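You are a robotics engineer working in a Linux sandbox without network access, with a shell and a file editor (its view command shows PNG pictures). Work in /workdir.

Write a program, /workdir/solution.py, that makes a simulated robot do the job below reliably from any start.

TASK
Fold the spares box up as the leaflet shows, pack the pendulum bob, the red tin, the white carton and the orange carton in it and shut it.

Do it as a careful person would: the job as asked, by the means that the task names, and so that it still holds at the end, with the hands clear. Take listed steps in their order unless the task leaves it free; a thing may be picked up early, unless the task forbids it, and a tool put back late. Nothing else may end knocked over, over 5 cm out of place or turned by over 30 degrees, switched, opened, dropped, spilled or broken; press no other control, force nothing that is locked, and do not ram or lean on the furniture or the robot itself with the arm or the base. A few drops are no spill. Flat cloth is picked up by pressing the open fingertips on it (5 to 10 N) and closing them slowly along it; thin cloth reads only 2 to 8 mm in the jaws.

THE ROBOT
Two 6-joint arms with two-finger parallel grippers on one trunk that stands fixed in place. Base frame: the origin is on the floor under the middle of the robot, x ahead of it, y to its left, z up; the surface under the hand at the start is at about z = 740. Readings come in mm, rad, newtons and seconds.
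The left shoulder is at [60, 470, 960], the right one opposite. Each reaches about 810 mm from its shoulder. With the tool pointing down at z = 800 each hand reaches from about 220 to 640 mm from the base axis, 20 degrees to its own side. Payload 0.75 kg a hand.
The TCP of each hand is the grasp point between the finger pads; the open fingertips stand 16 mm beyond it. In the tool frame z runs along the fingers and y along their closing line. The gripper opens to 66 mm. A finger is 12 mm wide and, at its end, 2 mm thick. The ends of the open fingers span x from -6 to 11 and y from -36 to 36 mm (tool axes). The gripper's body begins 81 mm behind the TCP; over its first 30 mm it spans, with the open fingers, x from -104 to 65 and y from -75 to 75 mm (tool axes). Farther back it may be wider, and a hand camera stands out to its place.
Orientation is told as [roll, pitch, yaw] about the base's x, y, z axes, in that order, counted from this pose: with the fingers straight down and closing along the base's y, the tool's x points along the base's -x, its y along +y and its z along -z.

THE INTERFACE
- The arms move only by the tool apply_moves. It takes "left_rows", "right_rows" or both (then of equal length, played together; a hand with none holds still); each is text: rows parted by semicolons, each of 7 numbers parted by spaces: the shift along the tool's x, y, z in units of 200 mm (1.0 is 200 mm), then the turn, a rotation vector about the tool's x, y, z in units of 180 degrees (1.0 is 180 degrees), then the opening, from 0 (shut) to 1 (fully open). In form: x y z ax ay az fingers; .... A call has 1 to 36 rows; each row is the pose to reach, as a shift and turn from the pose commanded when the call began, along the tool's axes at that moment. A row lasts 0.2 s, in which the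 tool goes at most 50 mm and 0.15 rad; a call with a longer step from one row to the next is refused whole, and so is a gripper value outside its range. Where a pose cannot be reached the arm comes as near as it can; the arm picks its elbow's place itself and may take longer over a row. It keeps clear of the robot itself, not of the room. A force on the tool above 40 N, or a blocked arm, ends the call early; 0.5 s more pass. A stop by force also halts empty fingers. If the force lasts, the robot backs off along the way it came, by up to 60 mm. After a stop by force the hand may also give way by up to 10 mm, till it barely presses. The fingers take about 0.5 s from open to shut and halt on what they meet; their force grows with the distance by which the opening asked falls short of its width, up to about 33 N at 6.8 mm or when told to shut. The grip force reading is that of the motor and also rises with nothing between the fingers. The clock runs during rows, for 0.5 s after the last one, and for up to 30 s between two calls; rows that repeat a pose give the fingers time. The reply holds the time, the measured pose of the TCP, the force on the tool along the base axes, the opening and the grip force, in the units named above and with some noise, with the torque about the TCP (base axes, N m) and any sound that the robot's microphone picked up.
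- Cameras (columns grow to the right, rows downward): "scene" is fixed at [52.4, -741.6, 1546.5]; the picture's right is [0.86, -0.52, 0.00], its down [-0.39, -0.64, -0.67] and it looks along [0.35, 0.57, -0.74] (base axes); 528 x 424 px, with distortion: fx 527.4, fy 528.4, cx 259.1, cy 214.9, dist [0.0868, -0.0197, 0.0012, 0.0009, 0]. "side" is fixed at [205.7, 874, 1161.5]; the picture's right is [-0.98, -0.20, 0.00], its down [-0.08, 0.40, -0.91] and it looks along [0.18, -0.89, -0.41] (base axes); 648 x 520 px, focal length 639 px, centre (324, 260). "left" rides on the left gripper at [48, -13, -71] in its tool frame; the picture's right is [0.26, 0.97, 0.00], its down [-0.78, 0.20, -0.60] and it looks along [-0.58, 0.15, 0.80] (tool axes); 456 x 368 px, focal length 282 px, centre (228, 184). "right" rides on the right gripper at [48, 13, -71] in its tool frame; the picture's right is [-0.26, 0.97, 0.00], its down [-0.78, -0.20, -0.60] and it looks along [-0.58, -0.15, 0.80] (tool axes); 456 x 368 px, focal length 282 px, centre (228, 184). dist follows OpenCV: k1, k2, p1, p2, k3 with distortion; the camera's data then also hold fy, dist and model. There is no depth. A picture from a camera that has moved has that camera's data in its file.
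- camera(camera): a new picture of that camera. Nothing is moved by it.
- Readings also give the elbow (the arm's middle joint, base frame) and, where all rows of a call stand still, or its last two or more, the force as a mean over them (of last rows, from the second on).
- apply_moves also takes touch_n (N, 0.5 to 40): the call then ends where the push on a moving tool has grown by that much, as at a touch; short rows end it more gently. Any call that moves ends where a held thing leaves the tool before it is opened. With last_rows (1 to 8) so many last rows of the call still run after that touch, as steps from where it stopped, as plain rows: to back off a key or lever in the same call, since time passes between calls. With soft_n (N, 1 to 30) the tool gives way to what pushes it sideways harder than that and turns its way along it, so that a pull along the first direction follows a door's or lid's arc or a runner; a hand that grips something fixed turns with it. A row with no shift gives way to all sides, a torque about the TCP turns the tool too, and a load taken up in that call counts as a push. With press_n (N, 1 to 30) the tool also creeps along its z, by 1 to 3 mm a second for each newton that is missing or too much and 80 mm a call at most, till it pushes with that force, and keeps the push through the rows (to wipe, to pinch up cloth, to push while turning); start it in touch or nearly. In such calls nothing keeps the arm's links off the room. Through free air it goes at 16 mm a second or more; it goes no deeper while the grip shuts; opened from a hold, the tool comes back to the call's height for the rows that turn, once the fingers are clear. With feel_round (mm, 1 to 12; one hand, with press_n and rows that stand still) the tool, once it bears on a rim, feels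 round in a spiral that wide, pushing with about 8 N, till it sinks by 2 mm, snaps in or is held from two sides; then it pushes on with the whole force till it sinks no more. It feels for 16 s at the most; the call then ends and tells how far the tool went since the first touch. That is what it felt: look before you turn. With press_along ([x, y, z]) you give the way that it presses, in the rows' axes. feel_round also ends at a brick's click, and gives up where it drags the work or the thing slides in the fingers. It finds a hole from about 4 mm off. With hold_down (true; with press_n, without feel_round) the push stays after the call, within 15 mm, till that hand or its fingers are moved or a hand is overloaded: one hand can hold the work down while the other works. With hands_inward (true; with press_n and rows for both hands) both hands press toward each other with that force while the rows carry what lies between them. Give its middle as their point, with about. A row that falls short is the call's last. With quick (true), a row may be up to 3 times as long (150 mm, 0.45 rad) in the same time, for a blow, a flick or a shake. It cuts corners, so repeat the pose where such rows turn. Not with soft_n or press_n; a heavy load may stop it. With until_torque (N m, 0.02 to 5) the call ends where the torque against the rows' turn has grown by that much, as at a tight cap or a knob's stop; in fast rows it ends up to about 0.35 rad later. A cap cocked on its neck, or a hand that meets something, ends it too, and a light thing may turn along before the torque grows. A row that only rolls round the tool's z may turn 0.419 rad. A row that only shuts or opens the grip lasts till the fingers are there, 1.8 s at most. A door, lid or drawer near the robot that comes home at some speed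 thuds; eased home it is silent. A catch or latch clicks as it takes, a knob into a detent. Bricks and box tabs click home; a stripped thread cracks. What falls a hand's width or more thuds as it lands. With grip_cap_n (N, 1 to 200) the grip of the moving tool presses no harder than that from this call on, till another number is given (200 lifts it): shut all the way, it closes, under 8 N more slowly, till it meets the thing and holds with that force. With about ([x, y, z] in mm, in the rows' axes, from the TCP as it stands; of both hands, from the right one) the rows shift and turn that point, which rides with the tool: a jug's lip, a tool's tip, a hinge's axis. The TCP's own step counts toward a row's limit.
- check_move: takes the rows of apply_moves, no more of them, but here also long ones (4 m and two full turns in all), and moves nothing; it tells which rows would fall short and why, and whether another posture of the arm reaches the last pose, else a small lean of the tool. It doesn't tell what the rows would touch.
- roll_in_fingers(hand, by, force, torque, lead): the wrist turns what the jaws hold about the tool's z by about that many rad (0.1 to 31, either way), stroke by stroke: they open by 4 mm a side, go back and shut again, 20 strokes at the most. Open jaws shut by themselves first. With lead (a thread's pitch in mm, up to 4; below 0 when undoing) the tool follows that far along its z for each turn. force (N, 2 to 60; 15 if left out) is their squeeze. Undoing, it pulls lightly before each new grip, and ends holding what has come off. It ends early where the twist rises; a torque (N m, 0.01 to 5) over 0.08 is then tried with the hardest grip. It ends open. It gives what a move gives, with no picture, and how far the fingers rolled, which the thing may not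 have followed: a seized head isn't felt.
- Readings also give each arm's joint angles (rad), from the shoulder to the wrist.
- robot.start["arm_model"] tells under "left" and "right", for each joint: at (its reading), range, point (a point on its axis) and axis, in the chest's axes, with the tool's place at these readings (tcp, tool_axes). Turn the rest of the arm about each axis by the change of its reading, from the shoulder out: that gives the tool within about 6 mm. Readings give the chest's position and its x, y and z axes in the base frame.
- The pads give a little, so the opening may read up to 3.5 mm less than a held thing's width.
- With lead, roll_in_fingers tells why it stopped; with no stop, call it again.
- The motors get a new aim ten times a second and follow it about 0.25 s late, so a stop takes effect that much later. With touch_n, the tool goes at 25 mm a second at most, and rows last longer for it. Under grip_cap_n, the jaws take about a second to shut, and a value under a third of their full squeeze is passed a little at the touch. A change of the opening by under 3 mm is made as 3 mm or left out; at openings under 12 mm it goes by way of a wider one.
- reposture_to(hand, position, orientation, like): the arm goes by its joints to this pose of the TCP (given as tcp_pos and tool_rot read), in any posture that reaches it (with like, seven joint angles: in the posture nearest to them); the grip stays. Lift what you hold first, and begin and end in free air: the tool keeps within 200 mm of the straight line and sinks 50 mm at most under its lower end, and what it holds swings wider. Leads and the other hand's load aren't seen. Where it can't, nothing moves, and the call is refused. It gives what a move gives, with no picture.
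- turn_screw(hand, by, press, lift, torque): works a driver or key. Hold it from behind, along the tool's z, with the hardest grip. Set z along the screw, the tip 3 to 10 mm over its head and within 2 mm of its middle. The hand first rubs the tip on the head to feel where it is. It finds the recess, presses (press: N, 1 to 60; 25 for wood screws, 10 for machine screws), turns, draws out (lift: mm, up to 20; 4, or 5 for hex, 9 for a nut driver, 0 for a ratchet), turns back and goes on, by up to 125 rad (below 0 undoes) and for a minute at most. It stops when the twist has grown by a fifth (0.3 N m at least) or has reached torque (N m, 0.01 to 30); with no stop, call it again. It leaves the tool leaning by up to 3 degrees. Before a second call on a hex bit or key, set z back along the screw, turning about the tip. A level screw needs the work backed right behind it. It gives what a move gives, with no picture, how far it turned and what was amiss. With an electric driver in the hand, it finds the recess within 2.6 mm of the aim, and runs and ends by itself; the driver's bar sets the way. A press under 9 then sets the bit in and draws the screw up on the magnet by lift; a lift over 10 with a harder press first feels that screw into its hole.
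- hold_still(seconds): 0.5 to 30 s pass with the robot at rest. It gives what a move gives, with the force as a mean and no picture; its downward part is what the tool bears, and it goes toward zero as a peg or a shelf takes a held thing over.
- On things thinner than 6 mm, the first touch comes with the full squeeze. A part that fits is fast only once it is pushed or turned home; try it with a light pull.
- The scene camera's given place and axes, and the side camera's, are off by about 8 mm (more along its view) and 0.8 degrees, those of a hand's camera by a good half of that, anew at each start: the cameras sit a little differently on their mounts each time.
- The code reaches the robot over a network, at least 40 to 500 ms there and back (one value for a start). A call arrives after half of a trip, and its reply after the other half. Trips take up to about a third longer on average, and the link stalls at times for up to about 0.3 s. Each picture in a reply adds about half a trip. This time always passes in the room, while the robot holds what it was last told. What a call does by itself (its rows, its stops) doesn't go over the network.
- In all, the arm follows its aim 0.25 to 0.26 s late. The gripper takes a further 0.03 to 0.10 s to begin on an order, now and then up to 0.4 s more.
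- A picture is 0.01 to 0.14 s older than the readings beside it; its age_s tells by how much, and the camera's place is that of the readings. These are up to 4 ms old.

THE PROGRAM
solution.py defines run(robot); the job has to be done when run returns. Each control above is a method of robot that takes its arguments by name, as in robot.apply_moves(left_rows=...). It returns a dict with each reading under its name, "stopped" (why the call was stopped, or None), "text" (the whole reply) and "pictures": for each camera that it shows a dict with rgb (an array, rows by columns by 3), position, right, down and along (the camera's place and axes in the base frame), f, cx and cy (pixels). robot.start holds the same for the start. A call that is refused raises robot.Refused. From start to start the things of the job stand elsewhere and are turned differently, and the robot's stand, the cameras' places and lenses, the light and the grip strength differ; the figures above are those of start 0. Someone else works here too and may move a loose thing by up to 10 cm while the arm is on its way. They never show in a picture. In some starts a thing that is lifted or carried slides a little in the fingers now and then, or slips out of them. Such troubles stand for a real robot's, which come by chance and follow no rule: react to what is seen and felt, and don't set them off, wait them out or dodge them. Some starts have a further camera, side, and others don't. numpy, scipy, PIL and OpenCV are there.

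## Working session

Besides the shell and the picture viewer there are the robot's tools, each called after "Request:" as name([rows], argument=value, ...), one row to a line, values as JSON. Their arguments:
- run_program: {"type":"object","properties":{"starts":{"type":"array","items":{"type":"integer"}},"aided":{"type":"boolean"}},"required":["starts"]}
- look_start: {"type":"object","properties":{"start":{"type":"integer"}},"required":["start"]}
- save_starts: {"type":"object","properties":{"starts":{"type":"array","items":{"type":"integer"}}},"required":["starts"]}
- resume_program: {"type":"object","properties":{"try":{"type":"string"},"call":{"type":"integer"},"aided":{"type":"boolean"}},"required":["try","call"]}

Start 0 reads:
time_s: 0.0
left_tcp_pos: [381.7, 168.0, 984.3]
left_tool_rot: [0.01, 0.01, -0.002]
left_wrist_force: [-0.5, -0.6, -0.4]
left_ft_torque: [0.04, 0.03, -0.01]
left_grip_width: 66.0
left_grasp_force: 0.0
left_joint angles: [0.754, 0.309, 0.0, 1.408, 0.0, 1.442, 0.75]
left_elbow: [168.0, 369.0, 1227.9]
right_tcp_pos: [373.9, -184.6, 997.1]
right_tool_rot: [-0.009, 0.011, 0.003]
right_wrist_force: [-0.3, -0.4, 0.2]
right_ft_torque: [-0.05, 0.01, 0.0]
right_grip_width: 66.0
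right_grasp_force: 0.1
right_joint angles: [0.738, 0.243, 0.0, 1.463, 0.002, 1.452, 0.733]
right_elbow: [156.0, -383.1, 1237.2]
chest position: [0.1, -0.0, 960.0]
chest axes: [[1.0, 0.0004, 0.0], [-0.0004, 1.0, 0.0], [0.0, 0.0, 1.0]]
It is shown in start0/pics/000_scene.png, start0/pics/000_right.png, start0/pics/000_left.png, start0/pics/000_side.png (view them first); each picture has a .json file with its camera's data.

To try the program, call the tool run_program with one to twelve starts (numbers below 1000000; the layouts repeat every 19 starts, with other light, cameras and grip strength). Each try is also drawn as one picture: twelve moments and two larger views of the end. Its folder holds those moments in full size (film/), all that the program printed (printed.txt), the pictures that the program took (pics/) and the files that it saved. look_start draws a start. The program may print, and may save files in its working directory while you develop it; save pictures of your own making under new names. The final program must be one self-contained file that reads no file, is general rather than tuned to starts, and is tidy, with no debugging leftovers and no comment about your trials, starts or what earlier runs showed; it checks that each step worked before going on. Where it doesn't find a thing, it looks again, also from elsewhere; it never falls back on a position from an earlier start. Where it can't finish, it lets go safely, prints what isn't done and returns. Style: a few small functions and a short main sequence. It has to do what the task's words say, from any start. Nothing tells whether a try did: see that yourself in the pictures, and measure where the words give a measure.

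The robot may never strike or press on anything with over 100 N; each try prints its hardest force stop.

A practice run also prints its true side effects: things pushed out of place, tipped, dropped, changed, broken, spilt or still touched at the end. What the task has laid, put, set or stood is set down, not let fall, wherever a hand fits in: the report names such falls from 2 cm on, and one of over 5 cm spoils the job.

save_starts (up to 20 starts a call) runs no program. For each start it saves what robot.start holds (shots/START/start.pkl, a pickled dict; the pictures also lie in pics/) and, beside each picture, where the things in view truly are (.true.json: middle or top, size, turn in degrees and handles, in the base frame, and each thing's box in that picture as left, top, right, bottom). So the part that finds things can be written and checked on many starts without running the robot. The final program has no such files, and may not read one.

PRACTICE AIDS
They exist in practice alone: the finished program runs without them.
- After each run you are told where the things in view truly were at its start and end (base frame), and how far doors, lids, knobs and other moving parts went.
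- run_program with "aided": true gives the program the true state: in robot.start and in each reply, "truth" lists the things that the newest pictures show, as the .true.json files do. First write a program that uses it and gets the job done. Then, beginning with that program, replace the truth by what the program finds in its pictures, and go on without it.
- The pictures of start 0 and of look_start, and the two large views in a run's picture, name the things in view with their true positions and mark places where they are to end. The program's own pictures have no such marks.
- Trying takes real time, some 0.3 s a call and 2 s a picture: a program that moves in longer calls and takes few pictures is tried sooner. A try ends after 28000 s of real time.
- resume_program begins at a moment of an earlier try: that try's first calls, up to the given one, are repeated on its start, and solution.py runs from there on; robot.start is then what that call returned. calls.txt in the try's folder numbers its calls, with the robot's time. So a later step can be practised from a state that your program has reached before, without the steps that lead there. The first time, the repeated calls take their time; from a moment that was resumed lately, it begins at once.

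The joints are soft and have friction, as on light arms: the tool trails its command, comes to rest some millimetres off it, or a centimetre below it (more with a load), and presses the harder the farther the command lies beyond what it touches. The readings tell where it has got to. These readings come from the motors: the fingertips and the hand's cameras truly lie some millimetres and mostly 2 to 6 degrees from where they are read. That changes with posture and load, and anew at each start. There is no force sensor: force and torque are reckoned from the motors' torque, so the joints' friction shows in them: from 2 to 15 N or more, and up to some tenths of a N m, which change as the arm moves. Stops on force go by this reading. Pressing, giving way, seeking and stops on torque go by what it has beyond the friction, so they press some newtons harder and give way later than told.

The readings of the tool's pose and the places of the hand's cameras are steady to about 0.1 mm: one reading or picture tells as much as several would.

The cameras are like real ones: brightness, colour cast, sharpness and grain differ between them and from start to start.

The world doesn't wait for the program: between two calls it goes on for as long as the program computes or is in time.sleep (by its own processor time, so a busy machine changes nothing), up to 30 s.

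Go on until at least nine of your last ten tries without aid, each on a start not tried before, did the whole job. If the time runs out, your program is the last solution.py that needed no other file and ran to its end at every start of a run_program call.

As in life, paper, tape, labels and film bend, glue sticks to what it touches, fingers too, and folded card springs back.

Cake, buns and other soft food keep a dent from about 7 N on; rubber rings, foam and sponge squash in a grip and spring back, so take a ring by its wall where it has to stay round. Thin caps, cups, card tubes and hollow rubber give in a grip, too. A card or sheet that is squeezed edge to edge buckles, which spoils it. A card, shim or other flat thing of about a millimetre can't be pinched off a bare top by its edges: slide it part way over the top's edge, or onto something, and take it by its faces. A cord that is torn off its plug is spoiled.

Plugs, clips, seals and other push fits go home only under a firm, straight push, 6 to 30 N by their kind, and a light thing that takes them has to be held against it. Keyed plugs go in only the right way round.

```bash
cd /workdir; ls -laR . | head -50; cat start0/pics/*.json; nproc; free -g; python3 --version
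```

```text
.:
total 16
drwxr-xr-x  4 agent agent 4096 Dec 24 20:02 .
drwxr-xr-x 22 root  root  4096 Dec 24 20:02 ..
drwxr-xr-x  2 agent agent 4096 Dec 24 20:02 pics
drwxr-xr-x  3 agent agent 4096 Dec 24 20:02 start0

./pics:
total 8
drwxr-xr-x 2 agent agent 4096 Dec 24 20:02 .
drwxr-xr-x 4 agent agent 4096 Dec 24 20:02 ..

./start0:
total 12
drwxr-xr-x 3 agent agent 4096 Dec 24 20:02 .
drwxr-xr-x 4 agent agent 4096 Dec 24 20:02 ..
drwxr-xr-x 2 agent agent 4096 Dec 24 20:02 pics

./start0/pics:
total 1308
drwxr-xr-x 2 agent agent   4096 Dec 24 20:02 .
drwxr-xr-x 3 agent agent   4096 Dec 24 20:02 ..
-rw-r--r-- 1 agent agent    195 Jan  1  1970 000_left.json
-rw-r--r-- 1 agent agent 230736 Jan  1  1970 000_left.png
-rw-r--r-- 1 agent agent    198 Jan  1  1970 000_right.json
-rw-r--r-- 1 agent agent 273632 Jan  1  1970 000_right.png
-rw-r--r-- 1 agent agent    273 Jan  1  1970 000_scene.json
-rw-r--r-- 1 agent agent 349565 Jan  1  1970 000_scene.png
-rw-r--r-- 1 agent agent    197 Jan  1  1970 000_side.json
-rw-r--r-- 1 agent agent 452926 Jan  1  1970 000_side.png
{"position": [334.3, 153.8, 1055.4], "right": [-0.2538, 0.9672, 0.013], "down": [0.7821, 0.1973, 0.5911], "along": [0.5692, 0.1602, -0.8065], "f": 282.0, "cx": 228.0, "cy": 184.0, "age_s": 0.023}{"position": [326.2, -172.7, 1069.3], "right": [0.2521, 0.9676, -0.0124], "down": [0.7827, -0.1963, 0.5906], "along": [0.569, -0.1586, -0.8069], "f": 282.0, "cx": 228.0, "cy": 184.0, "age_s": 0.046}{"position": [52.4, -741.6, 1546.5], "right": [0.8551, -0.5185, 0.0], "down": [-0.3854, -0.6356, -0.6689], "along": [0.3468, 0.572, -0.7434], "f": 527.4, "cx": 259.1, "cy": 214.9, "fy": 528.4, "dist": [0.0868, -0.0197, 0.0012, 0.0009, 0], "model": "radial", "age_s": 0.072}{"position": [205.7, 874.0, 1161.5], "right": [-0.9802,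 -0.1982, 0.0], "down": [-0.0819, 0.4049, -0.9107], "along": [0.1805, -0.8926, -0.4131], "f": 639.0, "cx": 324.0, "cy": 260.0, "age_s": 0.086}2
               total        used        free      shared  buff/cache   available
Mem:               3           0           3           0           0           3
Swap:              0           0           0
Python 3.13.15
```

View /workdir/start0/pics/000_scene.png

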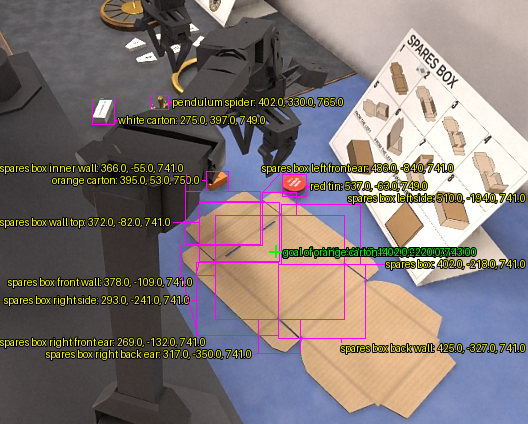

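View /workdir/start0/pics/000_right.png

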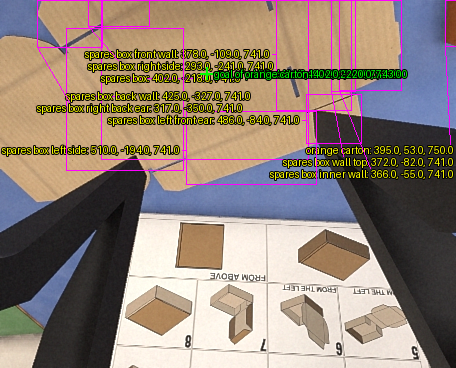

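View /workdir/start0/pics/000_left.png

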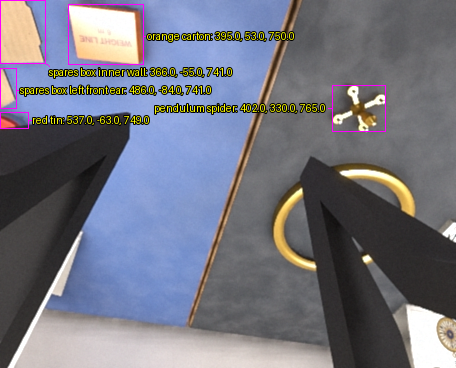

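View /workdir/start0/pics/000_side.png

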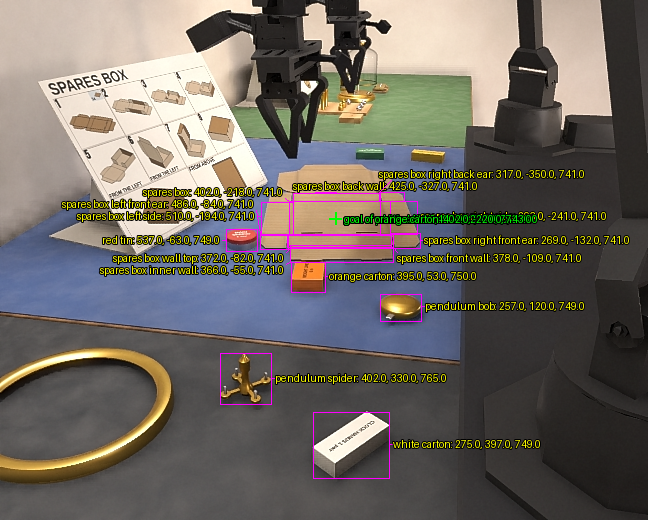

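Request:
save_starts(starts=[0,1,2,3,4,5,6,7,8,9,10,11,12,13,14,15,16,17,18])

```text
shots/0: start.pkl, pics/000_scene.true.json, pics/000_right.true.json, pics/000_left.true.json, pics/000_side.true.json
shots/1: start.pkl, pics/000_scene.true.json, pics/000_right.true.json, pics/000_left.true.json, pics/000_side.true.json
shots/2: start.pkl, pics/000_scene.true.json, pics/000_right.true.json, pics/000_left.true.json, pics/000_side.true.json
shots/3: start.pkl, pics/000_scene.true.json, pics/000_right.true.json, pics/000_left.true.json, pics/000_side.true.json
shots/4: start.pkl, pics/000_scene.true.json, pics/000_right.true.json, pics/000_left.true.json, pics/000_side.true.json
shots/5: start.pkl, pics/000_scene.true.json, pics/000_right.true.json, pics/000_left.true.json, pics/000_side.true.json
shots/6: start.pkl, pics/000_scene.true.json, pics/000_right.true.json, pics/000_left.true.json, pics/000_side.true.json
shots/7: start.pkl, pics/000_scene.true.json, pics/000_right.true.json, pics/000_left.true.json, pics/000_side.true.json
shots/8: start.pkl, pics/000_scene.true.json, pics/000_right.true.json, pics/000_left.true.json, pics/000_side.true.json
shots/9: start.pkl, pics/000_scene.true.json, pics/000_right.true.json, pics/000_left.true.json, pics/000_side.true.json
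shots/10: start.pkl, pics/000_scene.true.json, pics/000_right.true.json, pics/000_left.true.json, pics/000_side.true.json
shots/11: start.pkl, pics/000_scene.true.json, pics/000_right.true.json, pics/000_left.true.json, pics/000_side.true.json
shots/12: start.pkl, pics/000_scene.true.json, pics/000_right.true.json, pics/000_left.true.json, pics/000_side.true.json
shots/13: start.pkl, pics/000_scene.true.json, pics/000_right.true.json, pics/000_left.true.json, pics/000_side.true.json
shots/14: start.pkl, pics/000_scene.true.json, pics/000_right.true.json, pics/000_left.true.json, pics/000_side.true.json
shots/15: start.pkl, pics/000_scene.true.json, pics/000_right.true.json, pics/000_left.true.json, pics/000_side.true.json
shots/16: start.pkl, pics/000_scene.true.json, pics/000_right.true.json, pics/000_left.true.json, pics/000_side.true.json
shots/17: start.pkl, pics/000_scene.true.json, pics/000_right.true.json, pics/000_left.true.json, pics/000_side.true.json
shots/18: start.pkl, pics/000_scene.true.json, pics/000_right.true.json, pics/000_left.true.json, pics/000_side.true.json
```

```bash
cd /workdir; ls -R shots/0; cat shots/0/pics/000_scene.true.json; echo; cat shots/0/pics/000_side.true.json; python3 -c "
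import pickle
d=pickle.load(open('shots/0/start.pkl','rb'))
for k,v in d.items():
    if k=='pictures':
        for c,p in v.items(): print(c,{a:(b if a!='rgb' else b.shape) for a,b in p.items()})
    else: print(k,':',v)
"; pip list 2>/dev/null
```

```text
shots/0:
pics
start.pkl

shots/0/pics:
000_left.json
000_left.png
000_left.true.json
000_right.json
000_right.png
000_right.true.json
000_scene.json
000_scene.png
000_scene.true.json
000_side.json
000_side.png
000_side.true.json
{"time_s": 0.0, "things": [{"name": "spares box", "centre": [402.0, -218.0, 741.0], "size": [173.0, 173.0, 3.0], "yaw": -168.0, "tilt": 0, "foot_top_z": [740.0, 743.0], "box": [215, 215, 344, 319]}, {"name": "pendulum bob", "centre": [257.0, 120.0, 749.0], "size": [55.0, 66.0, 18.0], "yaw": -18.0, "tilt": 0, "foot_top_z": [740.0, 758.0]}, {"name": "spares box inside", "top": [402.0, -220.0, 743.0], "size": [146.0, 136.0], "yaw": -168.0}, {"name": "red tin", "centre": [537.0, -63.0, 749.0], "size": [52.0, 52.0, 19.0], "yaw": -157.0, "tilt": 0, "foot_top_z": [740.0, 759.0], "box": [282, 174, 306, 196]}, {"name": "white carton", "centre": [275.0, 397.0, 749.0], "size": [75.0, 30.0, 19.0], "yaw": 56.0, "tilt": 0, "foot_top_z": [740.0, 759.0], "box": [92, 99, 114, 124]}, {"name": "orange carton", "centre": [395.0, 53.0, 750.0], "size": [60.0, 45.0, 20.0], "yaw": -81.0, "tilt": 0, "foot_top_z": [740.0, 760.0], "box": [206, 171, 228, 191]}, {"name": "spares box front wall", "centre": [378.0, -109.0, 741.0], "moves": "turns", "axis": [0.98, 0.21, 0.0], "pivot": [383.0, -133.0, 741.0], "now": -0.0, "shut_open": [90.0, 0.0], "box": [199, 202, 279, 261]}, {"name": "spares box right side", "centre": [293.0, -241.0, 741.0], "moves": "turns", "axis": [-0.21, 0.98, 0.0], "pivot": [317.0, -236.0, 741.0], "now":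 0.0, "shut_open": [90.0, 0.0], "box": [196, 262, 278, 335]}, {"name": "spares box wall top", "centre": [372.0, -82.0, 741.0], "moves": "turns", "axis": [0.98, 0.21, 0.0], "pivot": [373.0, -85.0, 741.0], "now": -0.0, "shut_open": [90.0, 0.0], "box": [199, 201, 262, 245]}, {"name": "pendulum spider", "centre": [402.0, 330.0, 765.0], "size": [45.0, 45.0, 50.0], "yaw": -92.0, "tilt": 0, "foot_top_z": [740.0, 790.0], "box": [150, 95, 168, 109]}, {"name": "spares box right front ear", "centre": [269.0, -132.0, 741.0], "handles": [[269.0, -108.0, 741.0]], "moves": "turns", "axis": [0.98, 0.21, 0.0], "pivot": [275.0, -160.0, 741.0], "now": -0.0, "shut_open": [90.0, 0.0], "box": [181, 245, 215, 275]}, {"name": "spares box inner wall", "centre": [366.0, -55.0, 741.0], "handles": [[363.0, -39.0, 741.0]], "moves": "turns", "axis": [0.98, 0.21, 0.0], "pivot": [372.0, -79.0, 741.0], "now": 0.0, "shut_open": [90.0, 0.0], "box": [185, 191, 260, 244]}, {"name": "spares box left side", "centre": [510.0, -194.0, 741.0], "moves": "turns", "axis": [0.21, -0.98, 0.0], "pivot": [486.0, -200.0, 741.0], "now": 0.0, "shut_open": [90.0, 0.0], "box": [281, 204, 360, 264]}, {"name": "spares box back wall", "centre": [425.0, -327.0, 741.0], "moves": "turns", "axis": [-0.98, -0.21, 0.0], "pivot": [420.0, -303.0, 741.0], "now": -0.0, "shut_open": [90.0, 0.0], "box": [278, 264, 365, 338]}, {"name": "spares box left front ear", "centre": [486.0, -84.0, 741.0], "handles": [[472.0, -64.0, 741.0]], "moves": "turns", "axis": [0.98, 0.21, 0.0], "pivot": [493.0, -113.0, 741.0], "now": -0.0, "shut_open": [90.0, 0.0], "box": [262, 192, 296, 215]}, {"name": "spares box right back ear", "centre": [317.0, -350.0, 741.0], "handles": [[325.0, -369.0, 741.0]], "moves": "turns", "axis": [-0.98, -0.21, 0.0], "pivot": [310.0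, -323.0, 741.0], "now": 0.0, "shut_open": [90.0, 0.0], "box": [258, 319, 300, 353]}]}
{"time_s": 0.0, "things": [{"name": "spares box", "centre": [402.0, -218.0, 741.0], "size": [173.0, 173.0, 3.0], "yaw": -168.0, "tilt": 0, "foot_top_z": [740.0, 743.0], "box": [289, 201, 390, 235]}, {"name": "pendulum bob", "centre": [257.0, 120.0, 749.0], "size": [55.0, 66.0, 18.0], "yaw": -18.0, "tilt": 0, "foot_top_z": [740.0, 758.0], "box": [380, 294, 421, 321]}, {"name": "spares box inside", "top": [402.0, -220.0, 743.0], "size": [146.0, 136.0], "yaw": -168.0}, {"name": "red tin", "centre": [537.0, -63.0, 749.0], "size": [52.0, 52.0, 19.0], "yaw": -157.0, "tilt": 0, "foot_top_z": [740.0, 759.0], "box": [226, 229, 257, 251]}, {"name": "white carton", "centre": [275.0, 397.0, 749.0], "size": [75.0, 30.0, 19.0], "yaw": 56.0, "tilt": 0, "foot_top_z": [740.0, 759.0], "box": [313, 412, 389, 478]}, {"name": "orange carton", "centre": [395.0, 53.0, 750.0], "size": [60.0, 45.0, 20.0], "yaw": -81.0, "tilt": 0, "foot_top_z": [740.0, 760.0], "box": [291, 262, 325, 292]}, {"name": "spares box front wall", "centre": [378.0, -109.0, 741.0], "moves": "turns", "axis": [0.98, 0.21, 0.0], "pivot": [383.0, -133.0, 741.0], "now": -0.0, "shut_open": [90.0, 0.0], "box": [287, 234, 393, 247]}, {"name": "spares box right side", "centre": [293.0, -241.0, 741.0], "moves": "turns", "axis": [-0.21, 0.98, 0.0], "pivot": [317.0, -236.0, 741.0], "now": 0.0, "shut_open": [90.0, 0.0], "box": [380, 201, 417, 234]}, {"name": "spares box wall top", "centre": [372.0, -82.0, 741.0], "moves": "turns", "axis": [0.98, 0.21, 0.0], "pivot": [373.0, -85.0, 741.0], "now": -0.0, "shut_open": [90.0, 0.0], "box": [290, 245, 391, 248]}, {"name": "pendulum spider", "centre": [402.0, 330.0, 765.0], "size": [45.0, 45.0, 50.0], "yaw":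 -92.0, "tilt": 0, "foot_top_z": [740.0, 790.0], "box": [220, 353, 271, 404]}, {"name": "spares box right front ear", "centre": [269.0, -132.0, 741.0], "handles": [[269.0, -108.0, 741.0]], "moves": "turns", "axis": [0.98, 0.21, 0.0], "pivot": [275.0, -160.0, 741.0], "now": -0.0, "shut_open": [90.0, 0.0], "box": [391, 233, 420, 248]}, {"name": "spares box inner wall", "centre": [366.0, -55.0, 741.0], "handles": [[363.0, -39.0, 741.0]], "moves": "turns", "axis": [0.98, 0.21, 0.0], "pivot": [372.0, -79.0, 741.0], "now": 0.0, "shut_open": [90.0, 0.0], "box": [290, 247, 393, 262]}, {"name": "spares box left side", "centre": [510.0, -194.0, 741.0], "moves": "turns", "axis": [0.21, -0.98, 0.0], "pivot": [486.0, -200.0, 741.0], "now": 0.0, "shut_open": [90.0, 0.0], "box": [261, 202, 293, 235]}, {"name": "spares box back wall", "centre": [425.0, -327.0, 741.0], "moves": "turns", "axis": [-0.98, -0.21, 0.0], "pivot": [420.0, -303.0, 741.0], "now": -0.0, "shut_open": [90.0, 0.0], "box": [293, 193, 380, 201]}, {"name": "spares box left front ear", "centre": [486.0, -84.0, 741.0], "handles": [[472.0, -64.0, 741.0]], "moves": "turns", "axis": [0.98, 0.21, 0.0], "pivot": [493.0, -113.0, 741.0], "now": -0.0, "shut_open": [90.0, 0.0], "box": [260, 234, 288, 249]}, {"name": "spares box right back ear", "centre": [317.0, -350.0, 741.0], "handles": [[325.0, -369.0, 741.0]], "moves": "turns", "axis": [-0.98, -0.21, 0.0], "pivot": [310.0, -323.0, 741.0], "now": 0.0, "shut_open": [90.0, 0.0], "box": [379, 192, 404, 201]}]}stopped : None
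text : time_s: 0.0
left_tcp_pos: [381.7, 168.0, 984.3]
left_tool_rot: [0.01, 0.01, -0.002]
left_wrist_force: [-0.5, -0.6, -0.4]
left_ft_torque: [0.04, 0.03, -0.01]
left_grip_width: 66.0
left_grasp_force: 0.0
left_joint angles: [0.754, 0.309, 0.0, 1.408, 0.0, 1.442, 0.75]
left_elbow: [168.0, 369.0, 1227.9]
right_tcp_pos: [373.9, -184.6, 997.1]
right_tool_rot: [-0.009, 0.011, 0.003]
right_wrist_force: [-0.3, -0.4, 0.2]
right_ft_torque: [-0.05, 0.01, 0.0]
right_grip_width: 66.0
right_grasp_force: 0.1
right_joint angles: [0.738, 0.243, 0.0, 1.463, 0.002, 1.452, 0.733]
right_elbow: [156.0, -383.1, 1237.2]
chest position: [0.1, -0.0, 960.0]
chest axes: [[1.0, 0.0004, 0.0], [-0.0004, 1.0, 0.0], [0.0, 0.0, 1.0]]
time_s : 0.0
left_tcp_pos : [381.7, 168.0, 984.3]
left_tool_rot : [0.01, 0.01, -0.002]
left_wrist_force : [-0.5, -0.6, -0.4]
left_ft_torque : [0.04, 0.03, -0.01]
left_grip_width : 66.0
left_grasp_force : 0.0
left_joint angles : [0.754, 0.309, 0.0, 1.408, 0.0, 1.442, 0.75]
left_elbow : [168.0, 369.0, 1227.9]
right_tcp_pos : [373.9, -184.6, 997.1]
right_tool_rot : [-0.009, 0.011, 0.003]
right_wrist_force : [-0.3, -0.4, 0.2]
right_ft_torque : [-0.05, 0.01, 0.0]
right_grip_width : 66.0
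right_grasp_force : 0.1
right_joint angles : [0.738, 0.243, 0.0, 1.463, 0.002, 1.452, 0.733]
right_elbow : [156.0, -383.1, 1237.2]
chest position : [0.1, -0.0, 960.0]
chest axes : [[1.0, 0.0004, 0.0], [-0.0004, 1.0, 0.0], [0.0, 0.0, 1.0]]
scene {'position': array([  52.4, -741.6, 1546.5]), 'right': array([ 0.8551, -0.5185,  0.    ]), 'down': array([-0.3854, -0.6356, -0.6689]), 'along': array([ 0.3468,  0.572 , -0.7434]), 'f': 527.4, 'cx': 259.1, 'cy': 214.9, 'fy': 528.4, 'dist': array([ 0.0868, -0.0197,  0.0012,  0.0009,  0.    ]), 'model': 'radial', 'age_s': 0.072, 'rgb': (424, 528, 3)}
right {'position': array([ 326.2, -172.7, 1069.3]), 'right': array([ 0.2521,  0.9676, -0.0124]), 'down': array([ 0.7827, -0.1963,  0.5906]), 'along': array([ 0.569 , -0.1586, -0.8069]), 'f': 282.0, 'cx': 228.0, 'cy': 184.0, 'age_s': 0.046, 'rgb': (368, 456, 3)}
left {'position': array([ 334.3,  153.8, 1055.4]), 'right': array([-0.2538,  0.9672,  0.013 ]), 'down': array([0.7821, 0.1973, 0.5911]), 'along': array([ 0.5692,  0.1602, -0.8065]), 'f': 282.0, 'cx': 228.0, 'cy': 184.0, 'age_s': 0.023, 'rgb': (368, 456, 3)}
side {'position': array([ 205.7,  874. , 1161.5]), 'right': array([-0.9802, -0.1982,  0.    ]), 'down': array([-0.0819,  0.4049, -0.9107]), 'along': array([ 0.1805, -0.8926, -0.4131]), 'f': 639.0, 'cx': 324.0, 'cy': 260.0, 'age_s': 0.086, 'rgb': (520, 648, 3)}
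arm_model : {'left': {'at': [0.75433, 0.30857, 0.0, 1.40796, -0.00017, 1.44112, 0.75049], 'range': [[-3.05433, 3.05433], [-1.81514, 1.22173], [0.0, 0.0], [0.03491, 3.10669], [-3.05433, 3.05433], [-1.8326, 2.19911], [-3.05433, 3.05433]], 'point': [[60.0, 470.0, -48.1], [60.0, 470.0, 0.0], [60.0, 470.0, 0.0], [167.7, 368.8, 267.7], [311.9, 233.3, 238.7], [384.0, 165.5, 224.2], [382.8, 166.7, 119.4]], 'axis': [[0.0, 0.0, -1.0], [0.6848, 0.7288, 0.0], [0.0, 0.0, 0.0], [0.6848, 0.7288, 0.0], [-0.721, 0.6775, 0.1453], [0.6848, 0.7287, 0.0002], [0.0116, -0.0112, 0.9999]], 'slides': [False, False, False, False, False, False, False], 'tcp': [381.8, 167.7, 24.4], 'tool_axes': [[-0.9999, 0.003, 0.0108], [0.0031, 0.9999, 0.0112], [-0.0108, 0.0112, -0.9999]]}, 'right': {'at': [0.73775, 0.24225, 0.0, 1.46276, 0.00122, 1.45176, 0.73321], 'range': [[-3.05433, 3.05433], [-1.81514, 1.22173], [0.0, 0.0], [0.03491, 3.10669], [-3.05433, 3.05433], [-1.8326, 2.19911], [-3.05433, 3.05433]], 'point': [[60.0, -470.0, -48.0], [60.0, -470.0, 0.0], [60.0, -470.0, 0.0], [156.0, -382.7, 277.0], [302.7, -249.4, 250.2], [376.1, -182.8, 236.8], [374.8, -183.7, 132.1]], 'axis': [[0.0, 0.0, 1.0], [-0.6726, 0.74, 0.0], [0.0, 0.0, 0.0], [-0.6726, 0.74, 0.0], [0.7334, 0.6665, -0.1337], [-0.6724, 0.7402, 0.0012], [-0.012, -0.0093, -0.9999]], 'slides': [False, False, False, False, False, False, False], 'tcp': [373.7, -184.6, 37.1], 'tool_axes': [[-0.9999, -0.0034, 0.0113], [-0.0035, 1.0, -0.0092], [-0.0113, -0.0093, -0.9999]]}}
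```

```bash
cd /workdir; mkdir -p v; python3 -c "
import cv2,numpy as np,pickle
def ld(s,c):
    return cv2.imread(f'shots/{s}/pics/000_{c}.png')
im=ld(0,'scene'); cv2.imwrite('v/a.png',cv2.resize(im,None,fx=2.5,fy=2.5,interpolation=cv2.INTER_CUBIC))
rows=[]
for r in range(3):
    rows.append(np.hstack([cv2.resize(ld(r*3+c+1,'scene'),(528,424)) for c in range(3)]))
cv2.imwrite('v/b.png',np.vstack(rows))
rows=[]
for r in range(3):
    rows.append(np.hstack([cv2.resize(ld(r*3+c+10,'scene'),(528,424)) for c in range(3)]))
cv2.imwrite('v/c.png',np.vstack(rows))
"; python3 -c "import numpy,scipy,cv2,PIL;print(numpy.__version__,scipy.__version__,cv2.__version__,PIL.__version__)"; python3 -c "import mujoco" ; python3 -c "import matplotlib"
```

```text
2.3.5 1.16.1 4.12.0 12.3.0Traceback (most recent call last):
  File "<string>", line 1, in <module>
    import matplotlib
ModuleNotFoundError: No module named 'matplotlib'
```

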